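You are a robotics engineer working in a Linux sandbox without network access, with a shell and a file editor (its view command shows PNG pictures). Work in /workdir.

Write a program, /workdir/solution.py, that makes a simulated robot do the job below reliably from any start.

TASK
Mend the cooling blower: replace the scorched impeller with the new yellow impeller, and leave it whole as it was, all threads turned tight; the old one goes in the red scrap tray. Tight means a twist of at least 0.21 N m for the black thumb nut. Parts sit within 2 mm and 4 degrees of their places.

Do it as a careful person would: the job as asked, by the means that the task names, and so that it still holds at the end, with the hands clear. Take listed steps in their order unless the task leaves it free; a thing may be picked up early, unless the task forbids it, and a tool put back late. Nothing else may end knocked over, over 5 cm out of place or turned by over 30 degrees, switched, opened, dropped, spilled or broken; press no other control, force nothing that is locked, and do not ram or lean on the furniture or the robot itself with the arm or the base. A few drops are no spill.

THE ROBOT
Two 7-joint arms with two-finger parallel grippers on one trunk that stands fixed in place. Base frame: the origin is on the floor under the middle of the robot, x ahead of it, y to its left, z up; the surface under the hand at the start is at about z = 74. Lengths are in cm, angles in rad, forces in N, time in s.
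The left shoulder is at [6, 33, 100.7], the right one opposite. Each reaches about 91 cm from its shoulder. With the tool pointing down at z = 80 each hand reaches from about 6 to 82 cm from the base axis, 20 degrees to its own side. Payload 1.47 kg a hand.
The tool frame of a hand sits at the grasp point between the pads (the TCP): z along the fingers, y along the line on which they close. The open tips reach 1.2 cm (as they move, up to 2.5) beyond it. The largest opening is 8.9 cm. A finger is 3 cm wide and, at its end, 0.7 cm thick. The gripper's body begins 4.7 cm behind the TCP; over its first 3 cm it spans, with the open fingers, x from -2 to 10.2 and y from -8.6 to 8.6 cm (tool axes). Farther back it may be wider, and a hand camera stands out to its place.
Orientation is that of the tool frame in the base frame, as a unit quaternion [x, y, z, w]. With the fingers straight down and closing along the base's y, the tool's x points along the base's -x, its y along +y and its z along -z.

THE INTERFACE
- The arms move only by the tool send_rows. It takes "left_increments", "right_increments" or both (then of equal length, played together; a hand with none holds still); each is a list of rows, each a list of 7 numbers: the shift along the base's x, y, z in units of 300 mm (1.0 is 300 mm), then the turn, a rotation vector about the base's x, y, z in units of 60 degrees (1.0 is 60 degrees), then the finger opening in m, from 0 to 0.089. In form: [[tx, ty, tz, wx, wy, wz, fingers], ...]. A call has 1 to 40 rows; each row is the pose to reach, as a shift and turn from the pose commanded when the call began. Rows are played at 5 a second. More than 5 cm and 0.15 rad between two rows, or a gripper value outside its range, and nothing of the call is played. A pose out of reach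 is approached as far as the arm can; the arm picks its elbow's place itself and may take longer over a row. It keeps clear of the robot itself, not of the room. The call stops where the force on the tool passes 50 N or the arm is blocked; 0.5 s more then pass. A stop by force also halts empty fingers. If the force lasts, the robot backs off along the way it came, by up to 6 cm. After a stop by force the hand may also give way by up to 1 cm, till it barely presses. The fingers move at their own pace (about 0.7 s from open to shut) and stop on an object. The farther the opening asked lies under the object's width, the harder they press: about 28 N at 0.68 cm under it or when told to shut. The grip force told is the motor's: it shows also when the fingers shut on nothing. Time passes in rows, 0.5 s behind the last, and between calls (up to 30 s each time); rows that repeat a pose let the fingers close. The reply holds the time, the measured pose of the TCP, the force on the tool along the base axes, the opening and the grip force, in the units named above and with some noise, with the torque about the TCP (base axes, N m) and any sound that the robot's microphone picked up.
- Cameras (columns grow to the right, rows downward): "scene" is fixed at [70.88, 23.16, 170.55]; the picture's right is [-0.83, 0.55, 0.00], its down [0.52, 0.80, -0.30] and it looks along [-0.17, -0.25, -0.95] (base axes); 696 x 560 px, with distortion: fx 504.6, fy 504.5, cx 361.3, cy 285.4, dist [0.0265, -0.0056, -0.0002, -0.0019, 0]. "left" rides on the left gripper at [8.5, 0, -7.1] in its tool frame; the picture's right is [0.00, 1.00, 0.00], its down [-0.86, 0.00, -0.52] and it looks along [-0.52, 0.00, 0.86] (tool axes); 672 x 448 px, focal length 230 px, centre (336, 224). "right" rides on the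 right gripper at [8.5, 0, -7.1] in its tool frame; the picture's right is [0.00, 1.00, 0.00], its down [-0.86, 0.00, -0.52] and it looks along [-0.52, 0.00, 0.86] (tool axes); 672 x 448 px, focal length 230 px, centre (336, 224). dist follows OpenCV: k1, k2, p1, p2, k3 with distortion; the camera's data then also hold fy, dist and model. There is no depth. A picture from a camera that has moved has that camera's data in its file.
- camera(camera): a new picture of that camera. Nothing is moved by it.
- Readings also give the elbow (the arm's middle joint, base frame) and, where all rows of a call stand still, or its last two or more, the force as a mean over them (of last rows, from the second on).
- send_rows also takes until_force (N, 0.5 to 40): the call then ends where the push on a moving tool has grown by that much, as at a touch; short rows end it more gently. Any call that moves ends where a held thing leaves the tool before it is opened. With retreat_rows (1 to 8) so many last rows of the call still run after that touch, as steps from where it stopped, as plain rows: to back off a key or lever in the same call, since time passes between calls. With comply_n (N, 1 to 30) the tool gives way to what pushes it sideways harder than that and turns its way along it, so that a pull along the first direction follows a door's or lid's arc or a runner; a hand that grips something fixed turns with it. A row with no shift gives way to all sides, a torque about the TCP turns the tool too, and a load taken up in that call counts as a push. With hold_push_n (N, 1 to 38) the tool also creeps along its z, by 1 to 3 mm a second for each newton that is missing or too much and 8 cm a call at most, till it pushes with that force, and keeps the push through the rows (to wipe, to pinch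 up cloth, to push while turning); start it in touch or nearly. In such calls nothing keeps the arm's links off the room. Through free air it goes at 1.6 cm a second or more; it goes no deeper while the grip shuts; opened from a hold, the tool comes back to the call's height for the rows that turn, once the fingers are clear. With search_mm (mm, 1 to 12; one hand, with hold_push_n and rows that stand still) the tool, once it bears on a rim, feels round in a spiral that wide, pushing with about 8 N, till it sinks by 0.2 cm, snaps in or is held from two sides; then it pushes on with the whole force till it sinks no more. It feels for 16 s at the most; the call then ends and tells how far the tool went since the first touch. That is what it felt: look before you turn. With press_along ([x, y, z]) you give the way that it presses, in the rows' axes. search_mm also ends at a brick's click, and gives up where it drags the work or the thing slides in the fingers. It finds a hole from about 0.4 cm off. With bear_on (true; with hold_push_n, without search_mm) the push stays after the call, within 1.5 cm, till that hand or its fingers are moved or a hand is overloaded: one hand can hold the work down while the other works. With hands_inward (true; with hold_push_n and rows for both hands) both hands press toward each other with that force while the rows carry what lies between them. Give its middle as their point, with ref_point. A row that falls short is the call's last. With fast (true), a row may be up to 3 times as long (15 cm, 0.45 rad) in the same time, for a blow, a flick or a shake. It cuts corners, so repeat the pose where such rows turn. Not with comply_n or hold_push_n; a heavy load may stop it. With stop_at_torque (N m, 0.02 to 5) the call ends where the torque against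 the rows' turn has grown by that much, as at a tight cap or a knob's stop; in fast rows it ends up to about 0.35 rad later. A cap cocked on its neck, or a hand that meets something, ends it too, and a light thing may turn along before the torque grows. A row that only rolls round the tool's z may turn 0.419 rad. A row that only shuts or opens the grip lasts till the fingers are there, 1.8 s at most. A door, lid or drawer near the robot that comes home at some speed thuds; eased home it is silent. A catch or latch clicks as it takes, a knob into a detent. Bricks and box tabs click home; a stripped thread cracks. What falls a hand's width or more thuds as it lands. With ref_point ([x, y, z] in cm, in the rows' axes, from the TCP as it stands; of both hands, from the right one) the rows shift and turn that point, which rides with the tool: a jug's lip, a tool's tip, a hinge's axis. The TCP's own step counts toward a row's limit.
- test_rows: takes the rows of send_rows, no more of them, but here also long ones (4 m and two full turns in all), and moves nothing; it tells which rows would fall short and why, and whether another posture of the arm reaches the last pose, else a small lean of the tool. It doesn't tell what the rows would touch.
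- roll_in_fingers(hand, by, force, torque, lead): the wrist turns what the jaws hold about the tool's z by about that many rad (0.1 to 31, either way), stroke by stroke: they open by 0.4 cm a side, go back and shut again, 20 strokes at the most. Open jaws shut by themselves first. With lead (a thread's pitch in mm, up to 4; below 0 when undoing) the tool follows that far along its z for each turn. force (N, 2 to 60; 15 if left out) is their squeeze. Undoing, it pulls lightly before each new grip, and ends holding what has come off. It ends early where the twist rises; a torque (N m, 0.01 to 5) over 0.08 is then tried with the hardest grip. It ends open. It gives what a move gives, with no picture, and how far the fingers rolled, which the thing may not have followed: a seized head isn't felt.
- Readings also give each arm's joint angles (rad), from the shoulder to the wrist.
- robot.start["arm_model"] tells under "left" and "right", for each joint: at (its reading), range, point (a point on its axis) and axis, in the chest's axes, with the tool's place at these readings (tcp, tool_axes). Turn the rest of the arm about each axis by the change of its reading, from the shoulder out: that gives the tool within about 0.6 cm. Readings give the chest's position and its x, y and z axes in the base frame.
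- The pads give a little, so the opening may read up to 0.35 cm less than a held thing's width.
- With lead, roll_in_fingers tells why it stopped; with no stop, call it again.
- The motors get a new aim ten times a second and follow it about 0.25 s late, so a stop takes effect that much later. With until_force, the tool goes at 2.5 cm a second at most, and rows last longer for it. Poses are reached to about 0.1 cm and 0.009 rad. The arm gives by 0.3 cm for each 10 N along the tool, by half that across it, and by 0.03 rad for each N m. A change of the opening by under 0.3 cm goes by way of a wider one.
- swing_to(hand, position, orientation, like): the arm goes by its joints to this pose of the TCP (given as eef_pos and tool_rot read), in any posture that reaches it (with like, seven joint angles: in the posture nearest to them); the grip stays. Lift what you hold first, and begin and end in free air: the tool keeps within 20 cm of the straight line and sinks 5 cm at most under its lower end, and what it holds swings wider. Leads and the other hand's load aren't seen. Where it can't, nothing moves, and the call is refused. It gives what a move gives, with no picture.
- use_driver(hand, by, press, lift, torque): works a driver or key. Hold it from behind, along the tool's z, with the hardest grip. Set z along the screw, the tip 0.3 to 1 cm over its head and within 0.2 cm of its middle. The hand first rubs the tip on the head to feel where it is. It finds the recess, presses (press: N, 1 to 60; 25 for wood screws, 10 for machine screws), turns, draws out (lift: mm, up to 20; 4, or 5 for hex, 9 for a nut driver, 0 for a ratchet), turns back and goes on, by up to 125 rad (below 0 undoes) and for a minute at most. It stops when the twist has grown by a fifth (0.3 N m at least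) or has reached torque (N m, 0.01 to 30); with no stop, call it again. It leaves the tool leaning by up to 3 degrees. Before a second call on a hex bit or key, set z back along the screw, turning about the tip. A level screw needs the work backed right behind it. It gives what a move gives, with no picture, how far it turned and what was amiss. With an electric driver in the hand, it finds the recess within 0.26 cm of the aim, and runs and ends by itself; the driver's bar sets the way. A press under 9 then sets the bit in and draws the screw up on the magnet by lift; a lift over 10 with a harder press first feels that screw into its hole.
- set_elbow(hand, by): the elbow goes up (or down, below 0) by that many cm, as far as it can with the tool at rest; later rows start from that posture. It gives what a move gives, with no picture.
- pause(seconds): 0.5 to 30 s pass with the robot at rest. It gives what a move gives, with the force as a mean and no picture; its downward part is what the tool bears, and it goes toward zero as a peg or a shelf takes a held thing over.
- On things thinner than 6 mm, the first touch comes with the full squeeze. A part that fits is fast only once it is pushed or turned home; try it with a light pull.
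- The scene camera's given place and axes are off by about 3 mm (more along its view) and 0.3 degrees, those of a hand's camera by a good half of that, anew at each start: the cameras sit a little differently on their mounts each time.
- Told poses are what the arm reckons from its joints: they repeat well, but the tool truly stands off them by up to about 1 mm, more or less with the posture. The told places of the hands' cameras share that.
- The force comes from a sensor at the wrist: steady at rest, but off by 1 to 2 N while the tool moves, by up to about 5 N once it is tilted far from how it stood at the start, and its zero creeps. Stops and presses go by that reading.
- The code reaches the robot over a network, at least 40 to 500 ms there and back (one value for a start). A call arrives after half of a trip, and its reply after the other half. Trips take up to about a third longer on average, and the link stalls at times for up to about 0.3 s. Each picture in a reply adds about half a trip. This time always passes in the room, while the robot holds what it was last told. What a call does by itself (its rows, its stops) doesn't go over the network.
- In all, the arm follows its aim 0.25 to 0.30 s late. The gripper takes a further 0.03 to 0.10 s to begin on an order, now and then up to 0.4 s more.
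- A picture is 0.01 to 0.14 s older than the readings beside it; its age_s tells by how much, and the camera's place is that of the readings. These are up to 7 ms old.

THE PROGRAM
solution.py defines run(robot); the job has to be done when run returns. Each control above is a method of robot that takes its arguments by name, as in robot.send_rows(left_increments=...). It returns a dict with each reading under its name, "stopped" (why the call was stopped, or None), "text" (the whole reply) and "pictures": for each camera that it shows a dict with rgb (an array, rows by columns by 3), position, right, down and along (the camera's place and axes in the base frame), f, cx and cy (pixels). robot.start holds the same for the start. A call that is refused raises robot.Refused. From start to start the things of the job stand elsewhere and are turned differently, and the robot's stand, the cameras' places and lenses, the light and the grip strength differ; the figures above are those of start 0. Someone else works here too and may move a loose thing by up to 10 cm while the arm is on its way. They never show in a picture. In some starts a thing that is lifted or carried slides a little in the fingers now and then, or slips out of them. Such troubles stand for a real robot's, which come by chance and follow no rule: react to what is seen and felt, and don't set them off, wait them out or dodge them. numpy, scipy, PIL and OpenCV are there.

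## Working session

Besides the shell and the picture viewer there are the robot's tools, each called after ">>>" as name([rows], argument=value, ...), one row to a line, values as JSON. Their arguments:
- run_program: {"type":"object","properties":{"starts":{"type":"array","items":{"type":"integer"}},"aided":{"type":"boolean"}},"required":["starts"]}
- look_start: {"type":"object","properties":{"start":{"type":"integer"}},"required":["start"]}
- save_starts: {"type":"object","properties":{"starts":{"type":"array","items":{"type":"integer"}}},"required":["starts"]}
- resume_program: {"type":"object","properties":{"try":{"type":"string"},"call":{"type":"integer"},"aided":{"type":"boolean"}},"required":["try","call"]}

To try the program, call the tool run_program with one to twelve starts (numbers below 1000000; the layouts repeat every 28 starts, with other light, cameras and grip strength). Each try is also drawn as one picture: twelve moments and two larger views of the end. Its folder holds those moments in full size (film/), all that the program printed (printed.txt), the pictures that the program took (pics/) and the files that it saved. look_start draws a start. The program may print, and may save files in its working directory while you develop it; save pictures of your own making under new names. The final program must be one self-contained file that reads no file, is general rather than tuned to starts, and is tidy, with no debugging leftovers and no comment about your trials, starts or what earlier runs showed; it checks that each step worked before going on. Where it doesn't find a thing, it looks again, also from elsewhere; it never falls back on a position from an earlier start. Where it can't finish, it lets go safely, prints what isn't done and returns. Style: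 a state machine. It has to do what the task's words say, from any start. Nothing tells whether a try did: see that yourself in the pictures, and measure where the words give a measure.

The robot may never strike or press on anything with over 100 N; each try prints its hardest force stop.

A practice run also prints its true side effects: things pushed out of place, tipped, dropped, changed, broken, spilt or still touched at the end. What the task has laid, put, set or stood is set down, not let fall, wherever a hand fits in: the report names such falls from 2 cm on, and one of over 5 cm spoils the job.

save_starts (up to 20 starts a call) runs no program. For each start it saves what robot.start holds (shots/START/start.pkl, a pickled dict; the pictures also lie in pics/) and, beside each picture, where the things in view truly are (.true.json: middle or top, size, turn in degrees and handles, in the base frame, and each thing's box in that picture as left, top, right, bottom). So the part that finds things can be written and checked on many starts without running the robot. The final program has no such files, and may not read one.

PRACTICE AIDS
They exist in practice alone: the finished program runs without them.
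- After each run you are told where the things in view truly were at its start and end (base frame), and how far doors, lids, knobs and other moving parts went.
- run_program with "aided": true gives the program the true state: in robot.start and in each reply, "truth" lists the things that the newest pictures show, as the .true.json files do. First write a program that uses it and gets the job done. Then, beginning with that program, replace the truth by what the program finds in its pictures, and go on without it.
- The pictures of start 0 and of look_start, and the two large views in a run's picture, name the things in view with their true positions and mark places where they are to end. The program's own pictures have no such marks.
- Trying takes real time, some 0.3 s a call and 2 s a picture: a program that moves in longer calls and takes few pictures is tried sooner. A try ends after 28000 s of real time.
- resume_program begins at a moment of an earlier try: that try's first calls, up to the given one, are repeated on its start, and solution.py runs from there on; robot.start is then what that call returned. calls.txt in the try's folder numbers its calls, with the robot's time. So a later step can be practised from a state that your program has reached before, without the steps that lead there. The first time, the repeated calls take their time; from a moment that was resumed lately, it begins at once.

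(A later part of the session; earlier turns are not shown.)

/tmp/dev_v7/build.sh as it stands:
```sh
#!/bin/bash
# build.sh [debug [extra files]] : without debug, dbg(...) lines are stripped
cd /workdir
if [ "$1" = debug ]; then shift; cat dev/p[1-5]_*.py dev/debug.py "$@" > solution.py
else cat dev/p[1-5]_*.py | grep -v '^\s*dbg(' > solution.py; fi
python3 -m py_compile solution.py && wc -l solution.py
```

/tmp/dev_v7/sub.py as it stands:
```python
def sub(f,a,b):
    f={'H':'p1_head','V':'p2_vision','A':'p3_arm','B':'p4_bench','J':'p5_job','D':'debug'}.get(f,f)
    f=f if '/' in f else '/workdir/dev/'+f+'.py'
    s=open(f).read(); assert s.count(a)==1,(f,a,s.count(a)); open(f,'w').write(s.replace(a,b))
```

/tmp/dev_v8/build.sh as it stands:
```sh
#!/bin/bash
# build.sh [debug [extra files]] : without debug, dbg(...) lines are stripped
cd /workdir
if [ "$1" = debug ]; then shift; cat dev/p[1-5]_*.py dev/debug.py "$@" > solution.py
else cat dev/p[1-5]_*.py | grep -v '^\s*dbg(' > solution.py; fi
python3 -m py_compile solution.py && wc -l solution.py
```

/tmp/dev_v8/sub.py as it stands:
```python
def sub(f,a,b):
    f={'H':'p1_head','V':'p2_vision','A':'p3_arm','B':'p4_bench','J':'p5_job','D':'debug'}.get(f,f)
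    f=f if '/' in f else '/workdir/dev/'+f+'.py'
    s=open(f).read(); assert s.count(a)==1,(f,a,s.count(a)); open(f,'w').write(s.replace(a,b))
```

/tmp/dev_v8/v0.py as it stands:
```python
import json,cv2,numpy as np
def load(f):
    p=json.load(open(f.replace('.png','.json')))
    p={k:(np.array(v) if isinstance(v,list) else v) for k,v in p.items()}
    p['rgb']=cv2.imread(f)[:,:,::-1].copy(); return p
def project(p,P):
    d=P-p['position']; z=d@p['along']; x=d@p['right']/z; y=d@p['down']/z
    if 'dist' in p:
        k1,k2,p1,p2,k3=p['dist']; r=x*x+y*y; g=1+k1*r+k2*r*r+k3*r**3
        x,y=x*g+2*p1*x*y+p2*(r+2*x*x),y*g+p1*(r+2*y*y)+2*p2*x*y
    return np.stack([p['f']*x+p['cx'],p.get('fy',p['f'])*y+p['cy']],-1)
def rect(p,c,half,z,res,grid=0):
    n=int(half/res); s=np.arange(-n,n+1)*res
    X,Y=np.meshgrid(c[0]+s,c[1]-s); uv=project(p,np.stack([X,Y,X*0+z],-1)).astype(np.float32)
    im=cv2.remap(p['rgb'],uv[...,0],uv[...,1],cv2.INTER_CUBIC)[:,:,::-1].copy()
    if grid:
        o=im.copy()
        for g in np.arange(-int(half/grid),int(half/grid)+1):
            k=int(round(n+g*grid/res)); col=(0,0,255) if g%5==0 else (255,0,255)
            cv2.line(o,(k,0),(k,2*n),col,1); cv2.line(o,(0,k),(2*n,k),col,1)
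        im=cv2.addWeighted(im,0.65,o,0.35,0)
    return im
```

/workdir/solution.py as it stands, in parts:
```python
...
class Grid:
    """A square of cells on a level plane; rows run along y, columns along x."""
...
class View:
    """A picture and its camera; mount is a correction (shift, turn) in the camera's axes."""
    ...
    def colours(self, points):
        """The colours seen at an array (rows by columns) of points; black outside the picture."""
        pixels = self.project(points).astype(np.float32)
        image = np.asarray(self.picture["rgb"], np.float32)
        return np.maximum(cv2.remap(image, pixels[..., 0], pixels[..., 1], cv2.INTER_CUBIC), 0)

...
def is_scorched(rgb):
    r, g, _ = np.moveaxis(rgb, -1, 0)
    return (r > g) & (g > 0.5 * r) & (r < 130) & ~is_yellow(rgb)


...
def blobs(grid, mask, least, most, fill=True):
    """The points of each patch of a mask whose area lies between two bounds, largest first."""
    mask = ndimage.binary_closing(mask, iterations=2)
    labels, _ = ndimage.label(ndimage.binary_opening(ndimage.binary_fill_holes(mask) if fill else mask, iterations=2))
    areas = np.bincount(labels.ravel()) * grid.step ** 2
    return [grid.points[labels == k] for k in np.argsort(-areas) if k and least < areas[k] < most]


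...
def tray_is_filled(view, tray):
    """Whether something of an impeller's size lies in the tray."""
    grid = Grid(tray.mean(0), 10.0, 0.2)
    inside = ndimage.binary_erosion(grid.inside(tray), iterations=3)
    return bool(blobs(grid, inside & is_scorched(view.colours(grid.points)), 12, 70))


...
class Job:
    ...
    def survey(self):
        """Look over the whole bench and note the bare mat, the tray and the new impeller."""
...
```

```bash
cd /workdir && sed -n 1,380p dev/p5_job.py
```

```text
# ------------------------------------------------------------------ the job

class State(Enum):
    FIND_BLOWER = auto()
    MEASURE_BLOWER = auto()
    NEXT_PART = auto()
    UNSCREW = auto()
    LIFT_OFF = auto()
    SET_ASIDE = auto()
    SCRAP = auto()
    LOCATE = auto()
    TURN_OVER = auto()
    PICK_UP = auto()
    FIT = auto()
    CHECK_SEAT = auto()
    START_THREAD = auto()
    RUN_DOWN = auto()
    TIGHTEN = auto()
    INSPECT = auto()
    DONE = auto()
    GIVE_UP = auto()


class Job:
    TWISTS = (0.22, 0.28, 0.35)     # N m; the first is tight, the others add a margin
    STROKE = 210.0          # of an upright hand on a nut
    LEANING_STROKE = 90.0
    LEANS = (0.0, 6.0, 9.0, 12.0, 15.0, 18.0, 22.0, 26.0, 30.0, 34.0, 38.0, 42.0, 46.0, 50.0, 55.0, 60.0)
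    SWERVES = np.array(sorted(np.arange(-128.0, 129.0, 16.0), key=abs))
    CLOSE_LOOK = 24.0       # the camera's height over the bench
    NEAREST_LOOK = 52.0     # from a shoulder; any nearer, and the elbow swings out behind it
    NEAREST_GRIP = 38.0
    MAX_TROUBLES = 14       # for one step
    MAX_LIFTS = 12

    def __init__(self, robot):
        self.robot = robot
        self.right = Arm(robot, "right", rest=[43.0, 14.0, 9.0], rest_heading=-30.0)
        self.left = Arm(robot, "left", rest=[34.0, 10.0, 9.0], rest_heading=60.0)
        self.near_nut, self.far_nut = Part("near cover nut", NUT), Part("far cover nut", NUT)
        self.cover, self.shaft_nut = Part("cover", COVER), Part("shaft nut", NUT)
        self.old = Part("scorched impeller", OLD_IMPELLER)
        self.new = Part("yellow impeller", NEW_IMPELLER, fitted=False)
        outside_in = [self.near_nut, self.far_nut, self.cover, self.shaft_nut]
        self.parts = outside_in + [self.old, self.new]
        self.steps = [("remove", part) for part in outside_in + [self.old]]
        self.steps += [("fit", part) for part in [self.new] + outside_in[::-1]]
        self.action = self.part = self.hold = None
        self.blower = self.heading = self.bench = self.tray = None
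        self.troubles, self.lifts, self.tried = 0, 0, []

    def run(self):
        """Each state is a method of its name that gives the next state."""
        retry_from = {State.RUN_DOWN: State.START_THREAD, State.TIGHTEN: State.START_THREAD,
                      State.TURN_OVER: State.LOCATE, State.PICK_UP: State.LOCATE}
        state = State.FIND_BLOWER
        while state not in (State.DONE, State.GIVE_UP):
            if state in (State.SET_ASIDE, State.SCRAP, State.FIT) and not self.hold:
                state = State.LIFT_OFF if self.part.fitted else State.LOCATE
            elif state is State.LOCATE and self.hold:
                state = State.SET_ASIDE
            self.left.wary = self.right.wary = self.troubles > 0
            try:
                state = getattr(self, state.name.lower())()
            except (Trouble, self.robot.Refused) as trouble:
                state = self.recover(retry_from.get(state, state), trouble)
        self.finish(state)

    def recover(self, state, trouble):
        """Note a trouble; gives the state to go on with."""
        print(f"  {state.name}: {trouble}")
        self.troubles += getattr(trouble, "weight", 1)
        if isinstance(trouble, Slipped):
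            self.part.heading = self.hold.arm.pose.heading + self.hold.twist
            self.part.foot, self.hold = at_height(self.hold.foot, self.blower[2]), None
            state = State.LOCATE
        elif isinstance(trouble, Missed) and self.part and self.part.fitted:
            self.part.foot, self.part.fitted = at_height(self.part.seat, self.blower[2]), False
            state = State.LOCATE
        return state if self.troubles < self.MAX_TROUBLES else State.GIVE_UP

    def finish(self, state):
        """Put down what is held, clear the hands and tell how far the job got."""
        for step in (self.set_aside, self.let_go, self.clear_hands):
            try:
                if self.hold or step == self.clear_hands:
                    step()
            except (Trouble, self.robot.Refused) as trouble:
                self.recover(state, trouble)
        if state is State.DONE:
            print("The blower is mended.")
        else:
            left = ([(self.action, self.part)] if self.part else []) + self.steps
            print("Not done:", ", ".join(f"{action} the {part.name}" for action, part in left) or "the last check")

    def let_go(self):
        arm = self.hold.arm
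        while self.hold.foot[2] > self.blower[2] and not arm.shift(-2.0 * UP, pace=0.2, guard=4.0):
            pass
        arm.release(self.part.kind.opening)
        self.hold = None

    # -------------------------------------------------------------- getting about

    @staticmethod
    def hang(hold):
        """The room that the fingers and their load need under the TCP."""
        return hold.kind.sag - (Pose(UP, 0.0, hold.lean).axes @ hold.offset)[2] if hold else 3.8

    def safe_height(self, hold=None):
        """The TCP's height at which the fingers and their load pass over the blower."""
        bench = BENCH_ABOUT if self.blower is None else self.blower[2]
        return max([bench + OPEN_TOP] + [part.top[2] for part in self.others(None)]) + self.hang(hold)

    def clear_hands(self):
        self.withdraw(self.left)
        self.withdraw(self.right)

    def withdraw(self, arm):
        if np.linalg.norm(arm.place - arm.rest.place) > 2.0 or abs(arm.pose.heading - arm.rest.heading) > 10.0:
            self.rise(arm)
            stretch = apart(arm.rest.place, arm.shoulder) * unit(arm.bearing(arm.place))
            self.cross(arm, Pose(at_height(arm.shoulder + stretch, arm.rest.place[2]), arm.pose.heading))
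            if arm.is_flipped:
                arm.swing_to_rest()
            arm.move(arm.rest)

    def rise(self, arm):
        below = self.safe_height(self.hold) - arm.place[2]
        if below > 0.3:
            if not self.hold and arm.opening < arm.reading("grip_width") - 0.15:
                arm.release(arm.reading("grip_width") + 1.2)
            arm.shift(below * UP, pace=1.5)

    def cross(self, arm, goal):
        """Go across to a pose, higher up if something stands in the way."""
        def hindrance(z):
            path = [start.at_least(z)] + start.at_least(z).path_to(goal.at_least(z))
            crowding = [self.bench.crowding(arm, pose, Arm.OPEN, 1.0) for pose in path]
            return max(crowding) - max(crowding[0], crowding[-1])

        start = arm.pose
        low = min(start.place[2], goal.place[2])
        if self.bench and hindrance(low) > 0.5:
            z = min((z for z in np.arange(low, low + LEAFLET_TOP, 2.0)
                     if arm.reaches(start.at_least(z)) and arm.reaches(goal.at_least(z))), key=hindrance, default=low)
            dbg("cross", hindrance(low), z - low, hindrance(z))
            arm.move(start.at_least(z))
            arm.move(goal.at_least(z))
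        arm.move(goal)

    def travel(self, arm, goal):
        """Up, across and down to a pose, with the other arm out of the way."""
        for each in (self.left, self.right):
            if each is not arm or each.is_flipped:
                self.withdraw(each)
        self.rise(arm)
        above = goal.at_least(self.safe_height(self.hold))
        self.cross(arm, above)
        arm.raise_elbow()
        if above.place[2] > goal.place[2] and arm.shift(goal.place - arm.place, pace=0.5, guard=8.0):
            raise Missed("the hand met something on its way down")

    def look_down(self, place, height, arm=None):
        """A view from a height straight over a place, or from as near there as an arm gets."""
        arm = arm or self.nearer_arm(place)
        heading = arm.bearing(place)
        for short in np.arange(min(apart(place, arm.shoulder) - self.NEAREST_LOOK, 0.0), 60.0, 2.0):
            for lean in (12.0, 18.0, 24.0, 30.0):
                pose = Pose(at_height(place, self.blower[2] + height) - short * unit(heading), heading, lean)
                pose = replace(pose, place=pose.place - pose.axes @ Arm.CAMERA).at_least(self.safe_height(self.hold))
                for pose in [pose] + pose.path_to(replace(pose, place=self.blower + 40.0 * UP)):
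                    if not (self.bench and self.bench.crowding(arm, pose, Arm.OPEN, 1.0)):
                        break
                if arm.reaches(pose):
                    if not self.hold:
                        arm.opening = Arm.OPEN if arm.place[2] > self.safe_height() - 0.5 else arm.opening
                    self.travel(arm, pose)
                    return arm.look()
        raise Trouble("no hand gets a view of that place")

    def nearer_arm(self, place):
        right, left = apart(place, self.right.shoulder), apart(place, self.left.shoulder)
        return self.right if right < max(left + 2.0, 78.0) else self.left

    def survey(self):
        """Look over the whole bench and note the bare mat, the tray and the new impeller."""
        views = [self.look_down(self.blower + turned(offset, self.heading), 42.0, self.right)
                 for offset in ((8.0, 2.0), (-14.0, 8.0))]
        views.append(View(self.robot.camera(camera="scene")["pictures"]["scene"]))
        self.bench = self.bench or Bench(views, self.blower, self.heading)
        self.bench.bare = self.bench.bare_mat(views)
        trays = [find_tray(views[k], self.blower + TRAY_RIM * UP, 35.0) for k in (1, 0, 2)]
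        self.tray = next((tray for tray in trays if tray is not None), self.tray)
        if not self.new.fitted:
            places = self.yellow_places(views, self.blower, 40.0)
            self.new.foot = places[0] if places else self.new.foot
        self.furnish()
        return views

    def yellow_places(self, views, near, within):
        """Where yellow impellers stand on the mat; the leaflet's drawings have no mat round them."""
        places = []
        for view in views:
            for middle in find_yellow(view, at_height(near, self.blower[2] + 1.2), within):
                foot = at_height(middle, self.blower[2])
                around = view.colours(foot + circle(5.5, 36)[None])
                if is_green(around).mean() > 0.3 and self.bench.grid.read(self.bench.top, foot):
                    places.append(foot)
        return places

    def others(self, part):
        return [other for other in self.parts if other is not part and other.top is not None]

    def furnish(self, part=None, planned=()):
        """Bring the bench's obstacles up to date for handling a part."""
        tops = [outline for other in self.others(part) + list(planned) for outline in other.tops()]
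        leaving = part.outline(part.foot, part.heading) if part and part.foot is not None else None
        self.bench.furnish(self.tray, tops, leaving)

    # -------------------------------------------------------------- planning

    def stroke(self, hold):
        return self.LEANING_STROKE if hold.lean else self.STROKE

    def seat_heading(self, part, hold, end=0):
        """The hand's heading at a part's seat; for a nut, at one end (-1 or 1) of a stroke."""
        if part.kind is COVER:
            return self.heading - hold.twist
        return self.right.bearing(part.seat) + (end * self.stroke(hold) / 2 if part.kind is NUT else 0.0)

    def gets_to(self, hold, pose):
        """Whether an arm can bring its hand down to a pose while the other one rests."""
        other = self.left if hold.arm is self.right else self.right
        return (hold.arm.reaches(pose) and hold.arm.reaches(pose.at_least(self.safe_height(hold)))
                and apart(pose.place, other.rest.place) > 22.0)

    def can_fit(self, part, hold):
        return hold.arm is self.right and hold.exact and all(
            self.gets_to(hold, hold.pose(part.seat, self.seat_heading(part, hold, end))) for end in (-1, 1))

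    def fitting_hold(self, part):
        """The most upright hold with which the right hand works on a part at its seat."""
        for hold in (Hold.of(self.right, part.kind, lean) for lean in self.LEANS):
            if self.can_fit(part, hold):
                return hold
        raise Trouble(f"the {part.name} is out of reach")

    def clear_pose(self, hold, foot, headings, margin):
        """The first pose for a part at a place that keeps the hand clear of other things, or None."""
        for pose in (hold.pose(foot, heading) for heading in headings):
            if self.gets_to(hold, pose) and not self.bench.crowding(hold.arm, pose, hold.kind.opening, margin):
                return pose
        return None

    def grips(self, hold, foot, heading):
        """The (hold, pose) pairs, one for each heading of the hand, that reach a part standing at a place."""
        headings = [heading + 90.0, heading - 90.0] if hold.kind is COVER else []
        for pose in (hold.pose(foot, way) for way in headings + list(hold.arm.bearing(foot) + self.SWERVES)):
            if self.gets_to(hold, pose):
                yield replace(hold, twist=heading - pose.heading), pose

    def tries_at(self, place):
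        """How often a hand has reached for the part at a place."""
        return sum(apart(place, pose.place) < 3.0 for pose in self.tried)

    def choose_grip(self, part, kind):
        """The hold and pose for taking a loose part: if possible, a hold that will do for fitting it."""
        def cost(grip):
            hold, pose = grip
            awkward = max(self.blower[2] + LEAFLET_TOP + 8.0 - hold.arm.limb(pose)[-1, 2],
                          self.NEAREST_GRIP + hold.lean / 2 - apart(pose.place, hold.arm.shoulder), 0.0)
            failed = [apart(pose.place, old.place) < 3.0 and abs(pose.heading - old.heading) < 15.0
                      for old in self.tried]
            return (hold.lean + 25.0 * (not self.can_fit(part, hold)) + 10.0 * awkward * (hold.arm is self.right)
                    + 30.0 * self.bench.crowding(hold.arm, pose, kind.opening, 0.3) + 150.0 * sum(failed)
                    + abs(wrap(4 * hold.twist)) * (part.lie is Lie.ON_EDGE) / 2)

        self.furnish(part)
        holds = [Hold.of(arm, kind, lean) for arm in (self.right, self.left) for lean in self.LEANS]
        holds += [replace(hold, offset=hold.offset - [0.9, 0.0, 0.0], exact=False) for hold in holds if not hold.lean]
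        grips = [grip for hold in holds for grip in self.grips(hold, part.foot, part.heading)]
        if not grips:
            raise Trouble(f"no hand gets at the {part.name}")
        return min(grips, key=cost)

    def spots(self, part, lean):
        """Bare places (foot, heading) for a part, the handy and roomy ones first."""
        bench, kind, read = self.bench, part.kind, self.bench.grid.read
        feet = bench.grid.points[::2, ::2][bench.room[::2, ::2] > min(kind.radius, 5.0)]
        feet = feet[apart(feet, self.right.shoulder) < self.right.reach + lean / 2]
        too_near = np.maximum(self.NEAREST_GRIP + lean / 2 - apart(feet, self.right.shoulder), 0)
        way = (apart(feet, part.seat) + 8.0 * too_near + np.maximum(12.0 - read(bench.from_edge, feet), 0)
               + 3.0 * np.maximum(10.0 - read(bench.from_tall, feet), 0))
        least, ample = (1.2, 3.2) if kind is NUT else (0.7, 2.0)
        options = []
        for turn in np.arange(-180.0, 180.0, 15.0) if kind is COVER else [0.0]:
            room = read(bench.room, part.outline(feet[:, None], self.heading + turn)).min(1)
            cost = way + 10.0 * np.maximum(ample - room, 0) + abs(turn) / 10.0
            options += [(cost[k], k, self.heading + turn) for k in np.flatnonzero(room > least)]
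        return [(feet[k], heading) for _, k, heading in sorted(options)]

    def choose_spot(self, part, hold):
        """A place (foot, heading, pose) to stand a part on, from which it can be fitted."""
        planned = []
        if part.kind is NUT and self.action == "remove" and self.cover.fitted:
            foot, heading, _ = self.choose_spot(self.cover, self.fitting_hold(self.cover))
            planned = [replace(self.cover, fitted=False, foot=foot, heading=heading)]
        self.furnish(part, planned)
        kind, now = part.kind, hold.arm.pose.heading
        later = Hold.of(self.right, kind, max(self.fitting_hold(part).lean, 15.0 * (part is self.new)))
        for margin, (foot, heading) in product((1.0, 0.3), self.spots(part, later.lean)):
            headings = sorted(hold.arm.bearing(foot) + self.SWERVES, key=lambda way: abs(way - now))
            pose = self.clear_pose(hold, foot, [heading - hold.twist] if kind is COVER else headings, margin)
            grips = self.grips(later, foot + 0.6 * unit(self.right.bearing(foot)), heading)
            if pose and any(self.can_fit(part, grip) and not self.bench.crowding(grip.arm, at, kind.opening, margin)
                            for grip, at in grips):
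                return foot, heading, pose
        raise Trouble(f"there is no room for the {part.name}")

    # -------------------------------------------------------------- finding the blower

    def find_blower(self):
        """Find the blower roughly, then look at it from close by."""
        ahead = at_height(self.right.shoulder / 2 + self.left.shoulder / 2 + 55.0 * unit(0.0), BENCH_ABOUT)
        tops = (COVER_NUT_SEAT + NUT_HEIGHT) * UP
        self.right.raise_elbow(tolerance=2.0)
        self.clear_hands()
        self.blower = ahead
        found = find_blower(View(self.robot.camera(camera="scene")["pictures"]["scene"]), ahead + tops, 35.0)
        guess = found[0] if found else ahead + tops
        found = find_blower(self.look_down(guess + 8.0 * unit(70.0 * self.troubles), 40.0, self.right), guess, 25.0)
        if not found:
            raise Trouble("the blower is not in view")
        self.blower, self.heading = found[0] - tops, found[1]
        return State.MEASURE_BLOWER

    def measure_blower(self):
        """Place the studs exactly, and true the hand's camera on them."""
        arm, top = self.right, (COVER_NUT_SEAT + NUT_HEIGHT) * UP
        rings = sorted((self.blower + top + end * STUD_OFFSET * unit(self.heading) for end in (-1, 1)),
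                       key=lambda ring: apart(ring, arm.shoulder))
        sightings = []
        for k, swerve, height in ((0, -100.0, 9.0), (0, -10.0, 5.0), (0, 100.0, 5.0), (None, 65.0, 9.0)):
            place = (self.blower + top if k is None else rings[k]) + height * UP
            self.travel(arm, Pose(place, arm.bearing(place) + swerve * (1.0 - 0.12 * (self.troubles % 4))))
            view = arm.look()
            for index, ring in enumerate(rings):
                point = find_mark(view, BRASS_RING, ring, 2.0)
                if point is not None:
                    sightings.append((index, view.picture, view.project(point)))
        if min(sum(index == k for index, _, _ in sightings) for k in (0, 1)) < 2 or len(sightings) < 6:
            raise Trouble("the cover nuts are not seen clearly")

        def misses(guess):
            pixels = [View(picture, guess[6:]).project(guess[3 * index:3 * index + 3]) - pixel
                      for index, picture, pixel in sightings]
            return np.r_[np.ravel(pixels) / 0.3, guess[6:9] / 0.2, guess[9:] / 0.004, (guess[2] - guess[5]) / 0.02]

        fit = least_squares(misses, np.r_[rings[0], rings[1], arm.mount], loss="soft_l1", x_scale="jac")
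        near, far, arm.mount = fit.x[:3], fit.x[3:6], fit.x[6:]
        if abs(apart(near, far) - 2 * STUD_OFFSET) > 0.15:
            raise Trouble("the cover nuts are not as far apart as the studs")

        arm.opening = 1.5
        self.travel(arm, Pose(near + (tip_length(1.5) + 0.8) * UP, arm.bearing(near)))
        if not arm.shift(-1.6 * UP, pace=0.08, guard=3.0):
            raise Trouble("the cover nut is not felt where it was seen")
        error = arm.place[2] - tip_length(1.5) - near[2]
        arm.shift(0.8 * UP)
        arm.mount[:3] += error * View(sightings[0][1]).axes @ UP
        self.blower = at_height((near + far) / 2, near[2] + error) - top
        self.heading += wrap(2 * (heading_of(far - near) - self.heading)) / 2
        seats = ((self.near_nut, near, COVER_NUT_SEAT), (self.far_nut, far, COVER_NUT_SEAT),
                 (self.cover, self.blower, COVER_SEAT), (self.shaft_nut, self.blower, SHAFT_NUT_SEAT),
                 (self.old, self.blower, IMPELLER_SEAT), (self.new, self.blower, IMPELLER_SEAT))
        for part, place, height in seats:
            part.seat, part.heading = at_height(place, self.blower[2] + height), self.heading
        dbg("measure", near, far, arm.mount, error, self.blower, self.heading, fit.fun)
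```

```bash
cd /workdir && sed -n 381,800p dev/p5_job.py
```

```text
        return State.NEXT_PART

    def next_part(self):
        self.troubles, self.lifts, self.tried = 0, 0, []
        if not self.steps:
            self.action = self.part = None
            return State.INSPECT
        self.action, self.part = self.steps.pop(0)
        print(f"{self.action} the {self.part.name}")
        return State.LOCATE if self.action == "fit" else self.taking_off()

    def taking_off(self):
        """The state that takes the part off its stud."""
        return State.UNSCREW if self.part.kind is NUT else State.LIFT_OFF

    def fastening(self):
        """The state that follows once the part is on its stud."""
        return State.START_THREAD if self.part.kind is NUT else State.CHECK_SEAT

    # -------------------------------------------------------------- taking hold and letting go

    def hover(self, part, end=0):
        """Bring the open right hand over a part's stud; gives its hold there."""
        kind, hold = part.kind, self.fitting_hold(part)
        self.right.release(kind.opening)
        over = part.seat + (kind.height - kind.tips + 1.9) * UP
        self.travel(self.right, hold.pose(over, self.seat_heading(part, hold, end)))
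        return hold

    def height_on_stud(self, part, hold):
        """How high over its seat the tips of the hovering fingers feel a part, or None."""
        arm, kind, over = hold.arm, part.kind, at_height(part.seat, hold.foot[2])
        arm.align(over, hold.offset, 0.05)
        longer = tip_length(arm.grip(kind.width - 0.6)) - tip_length(kind.width)
        touched = arm.shift(-2.5 * UP, pace=0.09, guard=3.0)
        rise = hold.foot[2] + kind.tips - longer - kind.height - part.seat[2]
        dbg("on stud", part.name, touched, rise)
        arm.shift(over - hold.foot)
        arm.grip(kind.opening)
        return rise if touched else None

    def close_on(self, part, hold, foot, slack=0.3):
        """From just over a part, bring the fingers down round it, short by slack at the most, and shut them."""
        arm = hold.arm
        arm.align(at_height(foot, hold.foot[2]), hold.offset, 0.05)
        if arm.shift((foot[2] - hold.foot[2]) * UP, pace=0.3, guard=4.0) and hold.foot[2] > foot[2] + slack:
            arm.shift(UP)
            raise Missed(f"the fingers met something over the {part.name}")
        if abs(arm.grip(0.0) - part.kind.width) > 0.35:
            arm.release(part.kind.opening)
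            raise Missed(f"the fingers missed the {part.name}")

    def grip_on_stud(self, part, end=0, rise=0.0):
        """Take hold of a part that is rise over its seat; after a trouble, feel first how high it is."""
        hold = self.hover(part, end)
        if self.troubles:
            rise = self.height_on_stud(part, hold)
        if rise is None:
            raise Missed(f"the {part.name} is not on its stud")
        self.close_on(part, hold, part.seat + (rise if rise > 0.15 else 0.0) * UP)
        return hold

    def take(self, hold):
        """Lift the gripped part off whatever it stands on."""
        part, arm = self.part, hold.arm
        width, height = arm.grip(0.0), hold.foot[2]
        lift = max(part.seat[2] + part.kind.entry - height, 0.0) + 0.5 if apart(hold.foot, part.seat) < 1.0 else 1.0
        if arm.shift(lift * UP, pace=0.3, guard=15.0):
            arm.shift((height - hold.foot[2]) * UP, pace=0.2, guard=5.0)
            arm.release(hold.kind.opening)
            raise Trouble(f"the {part.name} sticks")
        self.hold, arm.held_width, self.tried = hold, max(width, 1.0), []
        part.fitted, part.foot = False, None
        self.lifts += 1

    def see_load(self):
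        """The held part's mark and how far it has slid from its place, or None and infinity."""
        hold = self.hold
        view = hold.arm.look()
        expected = hold.foot + hold.kind.height * UP if hold.seen is None else view.position + hold.seen @ view.axes
        mark = find_mark(view, hold.kind.mark.dimmed(), expected, 1.0)
        dbg("load", self.part.name, None if mark is None else (mark - expected) @ hold.arm.axes)
        return mark, np.inf if mark is None else apart(mark, expected)

    def set_down(self, foot):
        """Lower the held part till it stands at the height of a place, and let go."""
        part, hold, arm = self.part, self.hold, self.hold.arm
        touched = arm.shift((foot[2] + 1.0 - hold.foot[2]) * UP, pace=0.25, guard=6.0)
        touched = touched or arm.shift(-4.5 * UP, pace=0.15, guard=3.0)
        short = hold.foot[2] - foot[2]
        propped = short > 2.4 or (short > 0.6 and self.see_load()[1] < 0.3)
        if not touched or (propped and not self.tries_at(arm.place)):
            self.tried.append(arm.pose)
            self.rise(arm)
            self.survey()
            raise Trouble(f"the {part.name} found no footing")
        part.foot, self.hold, self.tried = at_height(hold.foot, foot[2]), None, []
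        arm.release(hold.kind.opening)
        self.rise(arm)

    # -------------------------------------------------------------- nuts

    def turn_nut(self, hold, angle, rise=0.0, per_row=None, rest=0, **options):
        """Turn the hand about the nut's stud; True if a stop ended the turn."""
        arm = hold.arm
        if hold.lean:
            options["ref_point"] = (arm.axes @ hold.offset).tolist()
        rows = arm.turn_rows(angle, rise, per_row or (8.0 if hold.lean else 23.5))
        return arm.play(rows + rows[-1:] * rest, **options)

    def regrip(self, hold, end, rise, squeeze):
        """Let go of the nut, swing back to an end of the stroke and take it again, rise over its seat."""
        arm, nut = hold.arm, self.part
        arm.release(NUT.opening)
        self.turn_nut(hold, self.seat_heading(nut, hold, end) - arm.pose.heading)
        arm.raise_elbow(tolerance=8.0)
        arm.align(nut.seat + rise * UP, hold.offset, 0.1)
        if abs(arm.grip(max(NUT.width - squeeze, 0.0)) - NUT.width) > 0.3:
            arm.release(NUT.opening)
            raise Missed(f"the fingers missed the {nut.name}")

    def is_threaded(self, arm):
        """Try the held nut with a light pull."""
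        height = arm.place[2]
        arm.shift(0.6 * UP, pace=0.08, guard=4.0)
        return arm.place[2] < height + 0.15

    def unscrew(self):
        nut, arm = self.part, self.right
        self.survey()
        self.choose_spot(nut, self.fitting_hold(nut))
        hold = self.grip_on_stud(nut, -1)
        stroke = self.stroke(hold)
        lead = PITCH * stroke / 360.0
        for strokes, rise in enumerate(np.arange(max(hold.foot[2] - nut.seat[2], 0.0), 2.0 * THREAD_TOP, lead)):
            if rise > 0.75 * THREAD_TOP and not self.is_threaded(arm):
                self.take(hold)
                return State.SET_ASIDE
            if strokes:
                self.regrip(hold, -1, min(rise, THREAD_TOP), 0.6)
            else:
                self.turn_nut(hold, 15.0, per_row=3.0)
            self.turn_nut(hold, self.seat_heading(nut, hold, 1) - arm.pose.heading, lead)
        raise Trouble(f"the {nut.name} does not come off")

    def start_thread(self):
        """Turn the nut under a light push until a pull shows that its thread has taken."""
        nut, arm = self.part, self.right
        hold, self.hold, arm.held_width, nut.fitted = self.hold, None, None, True
        if not hold or hold.lean != self.fitting_hold(nut).lean:
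            hold = self.grip_on_stud(nut, 1, hold.foot[2] - nut.seat[2] if hold else 0.0)
            if hold.foot[2] < nut.seat[2] + THREAD_TOP / 2:
                return State.RUN_DOWN
        stroke = self.stroke(hold)
        for _ in range(int(540.0 / stroke) + 1):
            self.turn_nut(hold, -stroke, per_row=8.0, hold_push_n=3.0, press_along=[0.0, 0.0, -1.0])
            dbg("started", hold.foot - nut.seat)
            if self.is_threaded(arm):
                return State.RUN_DOWN
            arm.shift(-1.0 * UP, pace=0.08, guard=3.0)
            if hold.foot[2] - nut.seat[2] > NUT.engaged:
                break
            self.regrip(hold, 1, hold.foot[2] - nut.seat[2], 0.6)
        self.take(hold)
        return self.recover(State.SET_ASIDE, Trouble(f"the thread of the {nut.name} does not take"))

    def run_down(self):
        """Spin the nut with a light grip till it meets its seat."""
        hold = self.fitting_hold(self.part)
        stroke = self.stroke(hold)
        lead = PITCH * stroke / 360.0
        for rise in np.arange(min(hold.foot[2] - self.part.seat[2], THREAD_TOP), -0.4, -lead):
            self.regrip(hold, 1, max(rise, 0.0), 0.35)
            if self.turn_nut(hold, -stroke, -lead * (rise > 0), stop_at_torque=0.12) and rise < 0.3:
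                dbg("met seat", rise)
                break
        return State.TIGHTEN

    def withstands(self, hold, twist):
        """Turn the nut on with the hardest grip; True if its twist rises that high before the pads slip."""
        self.regrip(hold, 1, 0.0, NUT.width)
        return self.turn_nut(hold, -min(self.stroke(hold), 150.0), per_row=5.0, stop_at_torque=twist)

    def tighten(self):
        """Raise the nut's twist step by step, as far as the grip allows."""
        hold, reached = self.fitting_hold(self.part), None
        for twist in self.TWISTS:
            if not any(self.withstands(hold, twist) for _ in range(3)):
                break
            reached = twist
        if not reached:
            raise Trouble(f"the {self.part.name} does not get tight")
        print(f"  tight at {reached:.2f} N m")
        return State.CHECK_SEAT

    # -------------------------------------------------------------- taking apart

    def lift_off(self):
        part = self.part
        self.survey()
        if part is not self.old:
            self.choose_spot(part, self.fitting_hold(part))
        elif self.tray is None:
            raise Trouble("the scrap tray is not in view")
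        self.take(self.grip_on_stud(part))
        return State.SCRAP if part is self.old else State.SET_ASIDE

    def set_aside(self):
        foot, self.part.heading, pose = self.choose_spot(self.part, self.hold)
        self.travel(self.hold.arm, pose.raised(5.0))
        self.set_down(foot)
        if self.action == "remove":
            return State.NEXT_PART
        return State.LOCATE if self.lifts < self.MAX_LIFTS else State.GIVE_UP

    def scrap(self):
        hold, arm = self.hold, self.hold.arm
        foot = at_height(self.tray.mean(0), self.blower[2] + TRAY_FLOOR)
        self.furnish(self.old)
        pose = self.clear_pose(hold, foot, arm.bearing(foot) + self.SWERVES, 0.3)
        if not pose:
            self.set_aside()
            return self.recover(State.LOCATE, Trouble("the hand does not get into the scrap tray"))
        self.travel(arm, pose.raised(TRAY_RIM + 2.0))
        if tray_has_moved(arm.look(), self.tray):
            self.survey()
            if apart(self.tray.mean(0), foot) > 1.0:
                raise Trouble("the scrap tray has been moved")
            dbg("tray false alarm")
            self.travel(arm, pose.raised(TRAY_RIM + 2.0))
        self.set_down(foot)
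        return State.NEXT_PART if self.is_scrapped() else self.recover(State.LOCATE, Trouble("the tray is empty"))

    def is_scrapped(self):
        return any(tray_is_filled(view, self.tray) for view in self.survey()[:2])

    # -------------------------------------------------------------- loose parts

    def sight(self, part, view, near, within):
        """Where a view shows a part standing on the mat, as (foot, heading), or None."""
        near = at_height(near, self.blower[2])
        top = near + part.kind.height * UP
        if part.kind is COVER:
            found = find_cover(view, near + COVER_THICKNESS * UP, within)
            return found and (at_height(found[0], near[2]), found[1])
        if part is self.new:
            places = self.yellow_places([view], near, within)
        else:
            places = [point for _, point in spot_marks(view, part.kind.mark, top, within)[:12]
                      if self.may_be(part, view, point) and fit_mark(view, part.kind.mark, point) is not None]
        return (at_height(min(places, key=lambda place: apart(place, near)), near[2]), 0.0) if places else None

    def may_be(self, part, view, mark):
        """Whether a mark has the part's colour round it and is not another part's own."""
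        if part.kind.bladed and part.kind.tint(view.colours(mark + circle(1.8, 24)[None])).mean() < 0.3:
            return False
        if any(apart(view.slide(mark, other.top[2]), other.top) < 1.0 and mark[2] < other.top[2] + 0.5
               for other in self.others(part)):
            return False
        return self.bench.may_hold(view, mark)

    def range_part(self, part, mark, view, near):
        """The foot of a part that may lie at any height, from a second view beside the first; or None."""
        arm, near = self.nearer_arm(near), at_height(near, self.blower[2] + part.kind.height)
        for side in (90.0, -90.0):
            other = self.look_down(near + 7.0 * unit(arm.bearing(near) + side), self.CLOSE_LOOK, arm)
            tops = [top for top in range_marks(view, other, mark, near, 12.0, np.arange(11.0))
                    if self.may_be(part, view, top) and (mark is not NUT_BORE or shows_underside(view, top))]
            if tops:
                return min(tops, key=lambda top: apart(top, near)) - part.kind.height * UP
        return None

    def sight_upset(self, part, view, near, within):
        """Where a view shows a nut or an impeller lying any way up, as (foot, axis if on edge), or None."""
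        kind, grid, found = part.kind, self.bench.grid, []
        self.furnish(part)
        for floor in (0.0, TRAY_FLOOR, PLATE_TOP, IMPELLER_SEAT, COVER_NUT_SEAT) if kind.tint else ():
            level = at_height(near, self.blower[2] + floor + 0.7 * kind.height)
            for middle, axis in find_discs(view, kind.radius, kind.tint, level, within):
                borne = np.abs(grid.read(self.bench.known, middle + circle(0.5)) - floor).min() < 0.2
                if borne and self.may_be(part, view, middle) and self.tries_at(middle) < 4:
                    found.append((at_height(middle, self.blower[2] + floor), axis))
        return min(found, key=lambda disc: apart(disc[0], near), default=None)

    def likely_places(self, part):
        """Where to look for a loose part: where it was left, all over the mat, on the blower, in the tray."""
        left_at = self.blower if part.foot is None else part.foot
        yield left_at
        views = self.survey()
        for sight in (self.sight, self.sight_upset):
            for found in filter(None, (sight(part, view, left_at, 38.0) for view in views)):
                yield found[0]
        yield self.blower
        if self.tray is not None:
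            yield self.tray.mean(0)

    def centre_on(self, sight, part, view, place):
        """Sight a part, once more from over it if it lies well aside; gives the view and what was found."""
        found = sight(part, view, place, 14.0)
        if found and apart(found[0], place) > 2.5:
            view = self.look_down(found[0], self.CLOSE_LOOK)
            found = sight(part, view, found[0], 6.0)
        return view, found

    def examine(self, part, place):
        """Look for a part round a place; gives its foot, its heading and how it lies, or None."""
        view, found = self.centre_on(self.sight, part, self.look_down(place, self.CLOSE_LOOK), place)
        if found and not self.troubles:
            return (*found, Lie.ON_MAT)
        kind, near = part.kind, found[0] if found else place
        foot = self.range_part(part, kind.mark, view, near)
        dbg("ranged", part.name, found, foot)
        if foot is None or kind.bladed:
            view, disc = self.centre_on(self.sight_upset, part, view, near)
            dbg("upset", disc)
            if foot is None and not disc:
                return self.search_blower(part, view) if apart(place, part.seat) < STUD_OFFSET + 1.0 else None
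            foot = disc[0] if foot is None else foot
            if disc and disc[1] is not None and apart(foot, disc[0]) < kind.radius:
                return (*disc, Lie.ON_EDGE)
            top = foot + kind.height * UP
            if not (shows_blades(view, top) if kind.bladed else find_mark(view, kind.mark, top, 1.0) is not None):
                return foot, 0.0, Lie.UPSIDE_DOWN
        if found and apart(foot, found[0]) < 0.6 and foot[2] < self.blower[2] + 0.25:
            return (*found, Lie.ON_MAT)
        return foot, found[1] if found else part.heading, Lie.ASTRAY

    def search_blower(self, part, view):
        """Look for a nut on its back, then feel for the part on its stud; gives what examine gives."""
        foot = self.range_part(part, NUT_BORE, view, self.blower) if part.kind is NUT else None
        if foot is not None:
            return foot, 0.0, Lie.UPSIDE_DOWN
        rise = self.height_on_stud(part, self.hover(part))
        return None if rise is None else (part.seat + rise * UP, part.heading, Lie.ASTRAY)

    def locate(self):
        part = self.part
        if self.tried:
            self.survey()
        for found in filter(None, (self.examine(part, place) for place in self.likely_places(part))):
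            part.foot, part.heading, part.lie = found
            if part.kind is not COVER and part.is_on_stud(part.foot, 0.3):
                part.fitted, part.foot = True, None
                return self.fastening() if self.action == "fit" else self.taking_off()
            return State.PICK_UP if part.lie in (Lie.ON_MAT, Lie.ASTRAY) else State.TURN_OVER
        if part is self.old and self.is_scrapped():
            return State.NEXT_PART
        raise Lost(f"the {part.name} is not to be seen")

    def rolling_grip(self, kind, foot, axis):
        """The (hold, pose) from which the left hand can roll an upset part on, or None; axis is None off its edge."""
        on_edge = axis is not None
        headings = (axis, axis + 180.0) if on_edge else self.left.bearing(foot) + self.SWERVES
        for lean in (-19.0, -8.0, 0.0, 12.0) if on_edge else (-19.0,):
            hold = Hold.rolling(self.left, kind, lean, on_edge)
            pose = self.clear_pose(hold, foot, headings, 0.3)
            if pose:
                return hold, pose
        return None

    def turning_spot(self, hold, on_edge):
        """A place (foot, pose) to stand an upset part on: if possible, one where it can be rolled further."""
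        bench, arm, kind = self.bench, hold.arm, hold.kind
        feet = bench.grid.points[::3, ::3][bench.room[::3, ::3] > kind.radius + 0.6]
        feet = feet[(apart(feet, arm.place) > 2.0) & (apart(feet, self.right.shoulder) > self.NEAREST_GRIP)]
        cost = apart(feet, arm.place) + 30.0 * np.maximum(kind.radius + 1.8 - bench.grid.read(bench.room, feet), 0)
        for anywhere, foot in product((False, True), feet[np.argsort(cost)]):
            axis = self.left.bearing(foot)
            headings = axis - hold.twist + np.array([0.0, 180.0]) if on_edge else arm.bearing(foot) + self.SWERVES
            pose = self.clear_pose(hold, foot, headings, 1.0)
            rolls = (self.rolling_grip(kind, place, axis if on_edge else None) for place in foot + circle(0.8, 4))
            if pose and (anywhere or all(rolls)):
                return foot, pose
        raise Trouble(f"there is no room to turn the {self.part.name} over")

    def turn_over(self):
        """Roll an upset part from its back to its edge or on to a face; failing room, move it to where there is."""
        part, on_edge = self.part, self.part.lie is Lie.ON_EDGE
        kind = part.kind.upset(on_edge)
        self.furnish(part)
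        rolling = self.rolling_grip(kind, part.foot, part.heading if on_edge else None)
        hold, pose = rolling or self.choose_grip(part, kind)
        self.tried.append(pose)
        arm = hold.arm
        arm.opening = kind.opening
        self.travel(arm, pose.raised(kind.width + 1.0))
        arm.shift(pose.place - arm.place, pace=0.25, guard=4.0)
        width = arm.grip(0.0)
        dbg("turn over", part.lie, bool(rolling), arm.side, hold.lean, pose.heading, width)
        if not 0.5 * kind.height < width < 1.2 * kind.width:
            arm.release(kind.opening)
            raise Trouble(f"the fingers missed the {part.name}")
        self.take(hold)
        self.rise(arm)
        if rolling:
            self.hold = hold = hold.rolled(on_edge)
        foot, pose = self.turning_spot(hold, on_edge or bool(rolling))
        if rolling:
            arm.move(Pose(arm.place, arm.bearing(arm.place), max(arm.pose.lean, 0.0)))
        self.travel(arm, pose.raised(5.0))
        self.set_down(foot)
        self.withdraw(arm)
        return self.recover(State.LOCATE, Trouble(f"the {part.name} had fallen over"))

    # -------------------------------------------------------------- putting together

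    def pick_up(self):
        part, kind, on_mat = self.part, self.part.kind, self.part.lie is Lie.ON_MAT
        hold, pose = self.choose_grip(part, kind)
        self.tried.append(pose)
        arm = hold.arm
        arm.opening = kind.opening
        self.travel(arm, pose.raised(4.0))
        mark = find_mark(arm.look(), kind.mark, part.top, 1.2)
        dbg("pick", arm.side, hold.lean, pose.heading, self.can_fit(part, hold), part.top, mark, part.heading, arm.limb(pose)[-1, 2])
        if mark is not None:
            part.foot = mark - kind.height * UP
        elif on_mat and self.tries_at(pose.place) < 2:
            raise Trouble(f"the {part.name} is no longer where it was seen")
        self.close_on(part, hold, part.foot, kind.height - kind.tips - 0.3)
```

```bash
cd /workdir && sed -n 801,1000p dev/p5_job.py
```

```text
        view = arm.look()
        mark = find_mark(view, kind.mark.dimmed(), part.top, 0.8)
        exact = hold.exact and on_mat and mark is not None and hold.foot[2] < part.foot[2] + 0.3
        top = part.top if mark is None else mark
        dbg("held", exact, (top - kind.height * UP - arm.place) @ arm.axes - hold.offset)
        hold = replace(hold, offset=(top - kind.height * UP - arm.place) @ arm.axes, exact=exact,
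                       twist=part.heading - arm.pose.heading, seen=view.axes @ (top - view.position))
        if on_mat:
            self.bench.bare |= self.bench.footprint(part.outline(part.foot, part.heading))
        self.take(hold)
        if self.action == "fit" and self.can_fit(part, hold):
            return State.FIT
        return State.SCRAP if part is self.old else State.SET_ASIDE

    def fit(self):
        """Bring the held part over its stud and lower it on."""
        part, kind, hold, arm = self.part, self.part.kind, self.hold, self.hold.arm
        self.travel(arm, hold.pose(part.seat, self.seat_heading(part, hold, 1)).at_least(self.safe_height(hold)))
        mark, slid = self.see_load()
        if slid > 0.08:
            return self.recover(State.SET_ASIDE, Trouble(f"the {part.name} has slid in the fingers"))
        self.hold = hold = replace(hold, offset=(at_height(mark, hold.foot[2]) - arm.place) @ arm.axes)
        over = part.seat + (kind.entry + 0.4) * UP
        if not arm.shift(over - hold.foot, pace=0.25, guard=4.0):
            arm.align(over, hold.offset)
            arm.shift(-1.2 * UP, pace=0.08, guard=3.0)
        dbg("entry", hold.foot - part.seat)
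        if max(kind.engaged, kind.entry - 0.5) < hold.foot[2] - part.seat[2] < kind.entry + 0.25:
            arm.play([arm.row()] * 3, hold_push_n=5.0, search_mm=3.0, press_along=[0.0, 0.0, -1.0])
            dbg("searched", hold.foot - part.seat)
        if kind is not NUT and hold.foot[2] - part.seat[2] < kind.entry - 0.3:
            arm.shift((part.seat[2] - 0.4 - hold.foot[2]) * UP, pace=0.15, guard=6.0)
        dbg("seated", hold.foot - part.seat)
        if not part.is_on_stud(hold.foot):
            self.take(hold)
            return self.recover(State.SET_ASIDE, Trouble(f"the {part.name} does not go on"))
        if kind is not NUT:
            self.hold, part.fitted, part.heading = None, True, self.heading
            arm.release(kind.opening)
        return self.fastening()

    def check_seat(self):
        part = self.part
        rise = self.height_on_stud(part, self.hover(part))
        if rise is None or rise > 0.2:
            return self.recover(self.taking_off(), Trouble(f"the {part.name} does not sit home"))
        return State.NEXT_PART

    def inspect(self):
        """See that the scorched impeller still lies in the tray."""
        if self.is_scrapped():
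            return State.DONE
        self.action, self.part = "remove", self.old
        return self.recover(State.LOCATE, Trouble("the tray is empty"))


def run(robot):
    Job(robot).run()
```

```bash
cd /workdir && python3 - <<'E'
import sys; sys.path.insert(0,'dev')
from sub import sub
sub('V','''    """Whether something of an impeller's size lies in the tray."""
    grid = Grid(tray.mean(0), 10.0, 0.2)
    inside = ndimage.binary_erosion(grid.inside(tray), iterations=3)
    return bool(blobs(grid, inside & is_scorched(view.colours(grid.points)), 12, 70))
''','''    """Whether something of an impeller's size hides the red of the tray's floor."""
    grid = Grid(tray.mean(0), 10.0, 0.2)
    rgb, inside = view.colours(grid.points), ndimage.binary_erosion(grid.inside(tray), iterations=3)
    red = cv2.blur(rgb[..., 0] - rgb[..., 1], (3, 3))
    return bool(blobs(grid, inside & (red < 0.5 * np.percentile(red[inside], 75)), 12, 70))
''')
sub('J','''        return any(tray_is_filled(view, self.tray) for view in self.survey()[:2])
''','''        _, near_view, _ = self.survey()
        return tray_is_filled(near_view, self.tray)
''')
E
dev/build.sh && python3 dev/lint.py; awk 'length>120' solution.py
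cat > /tmp/u14.py <<'E'
import sys,pickle; sys.path.insert(0,'/workdir/dev'); sys.path.insert(0,'/workdir')
from solution import *
from v0 import load
from collections import Counter
O=pickle.load(open('/tmp/tray.pkl','rb'))
print(Counter((full,tray_is_filled(View(load(F[1])),tray)) for run,c,F,tray,full in O))
E
python3 /tmp/u14.py; cp solution.py /tmp/solution_v10.py; rm -rf /tmp/dev_v10; cp -r dev /tmp/dev_v10; df -h /workdir | tail -1
```

```text
1686 solution.py
undefined top self
undefined top foot
Counter({(False, False): 251, (True, True): 174})
/dev/vda        252G  8.4G   73G  11% /
```

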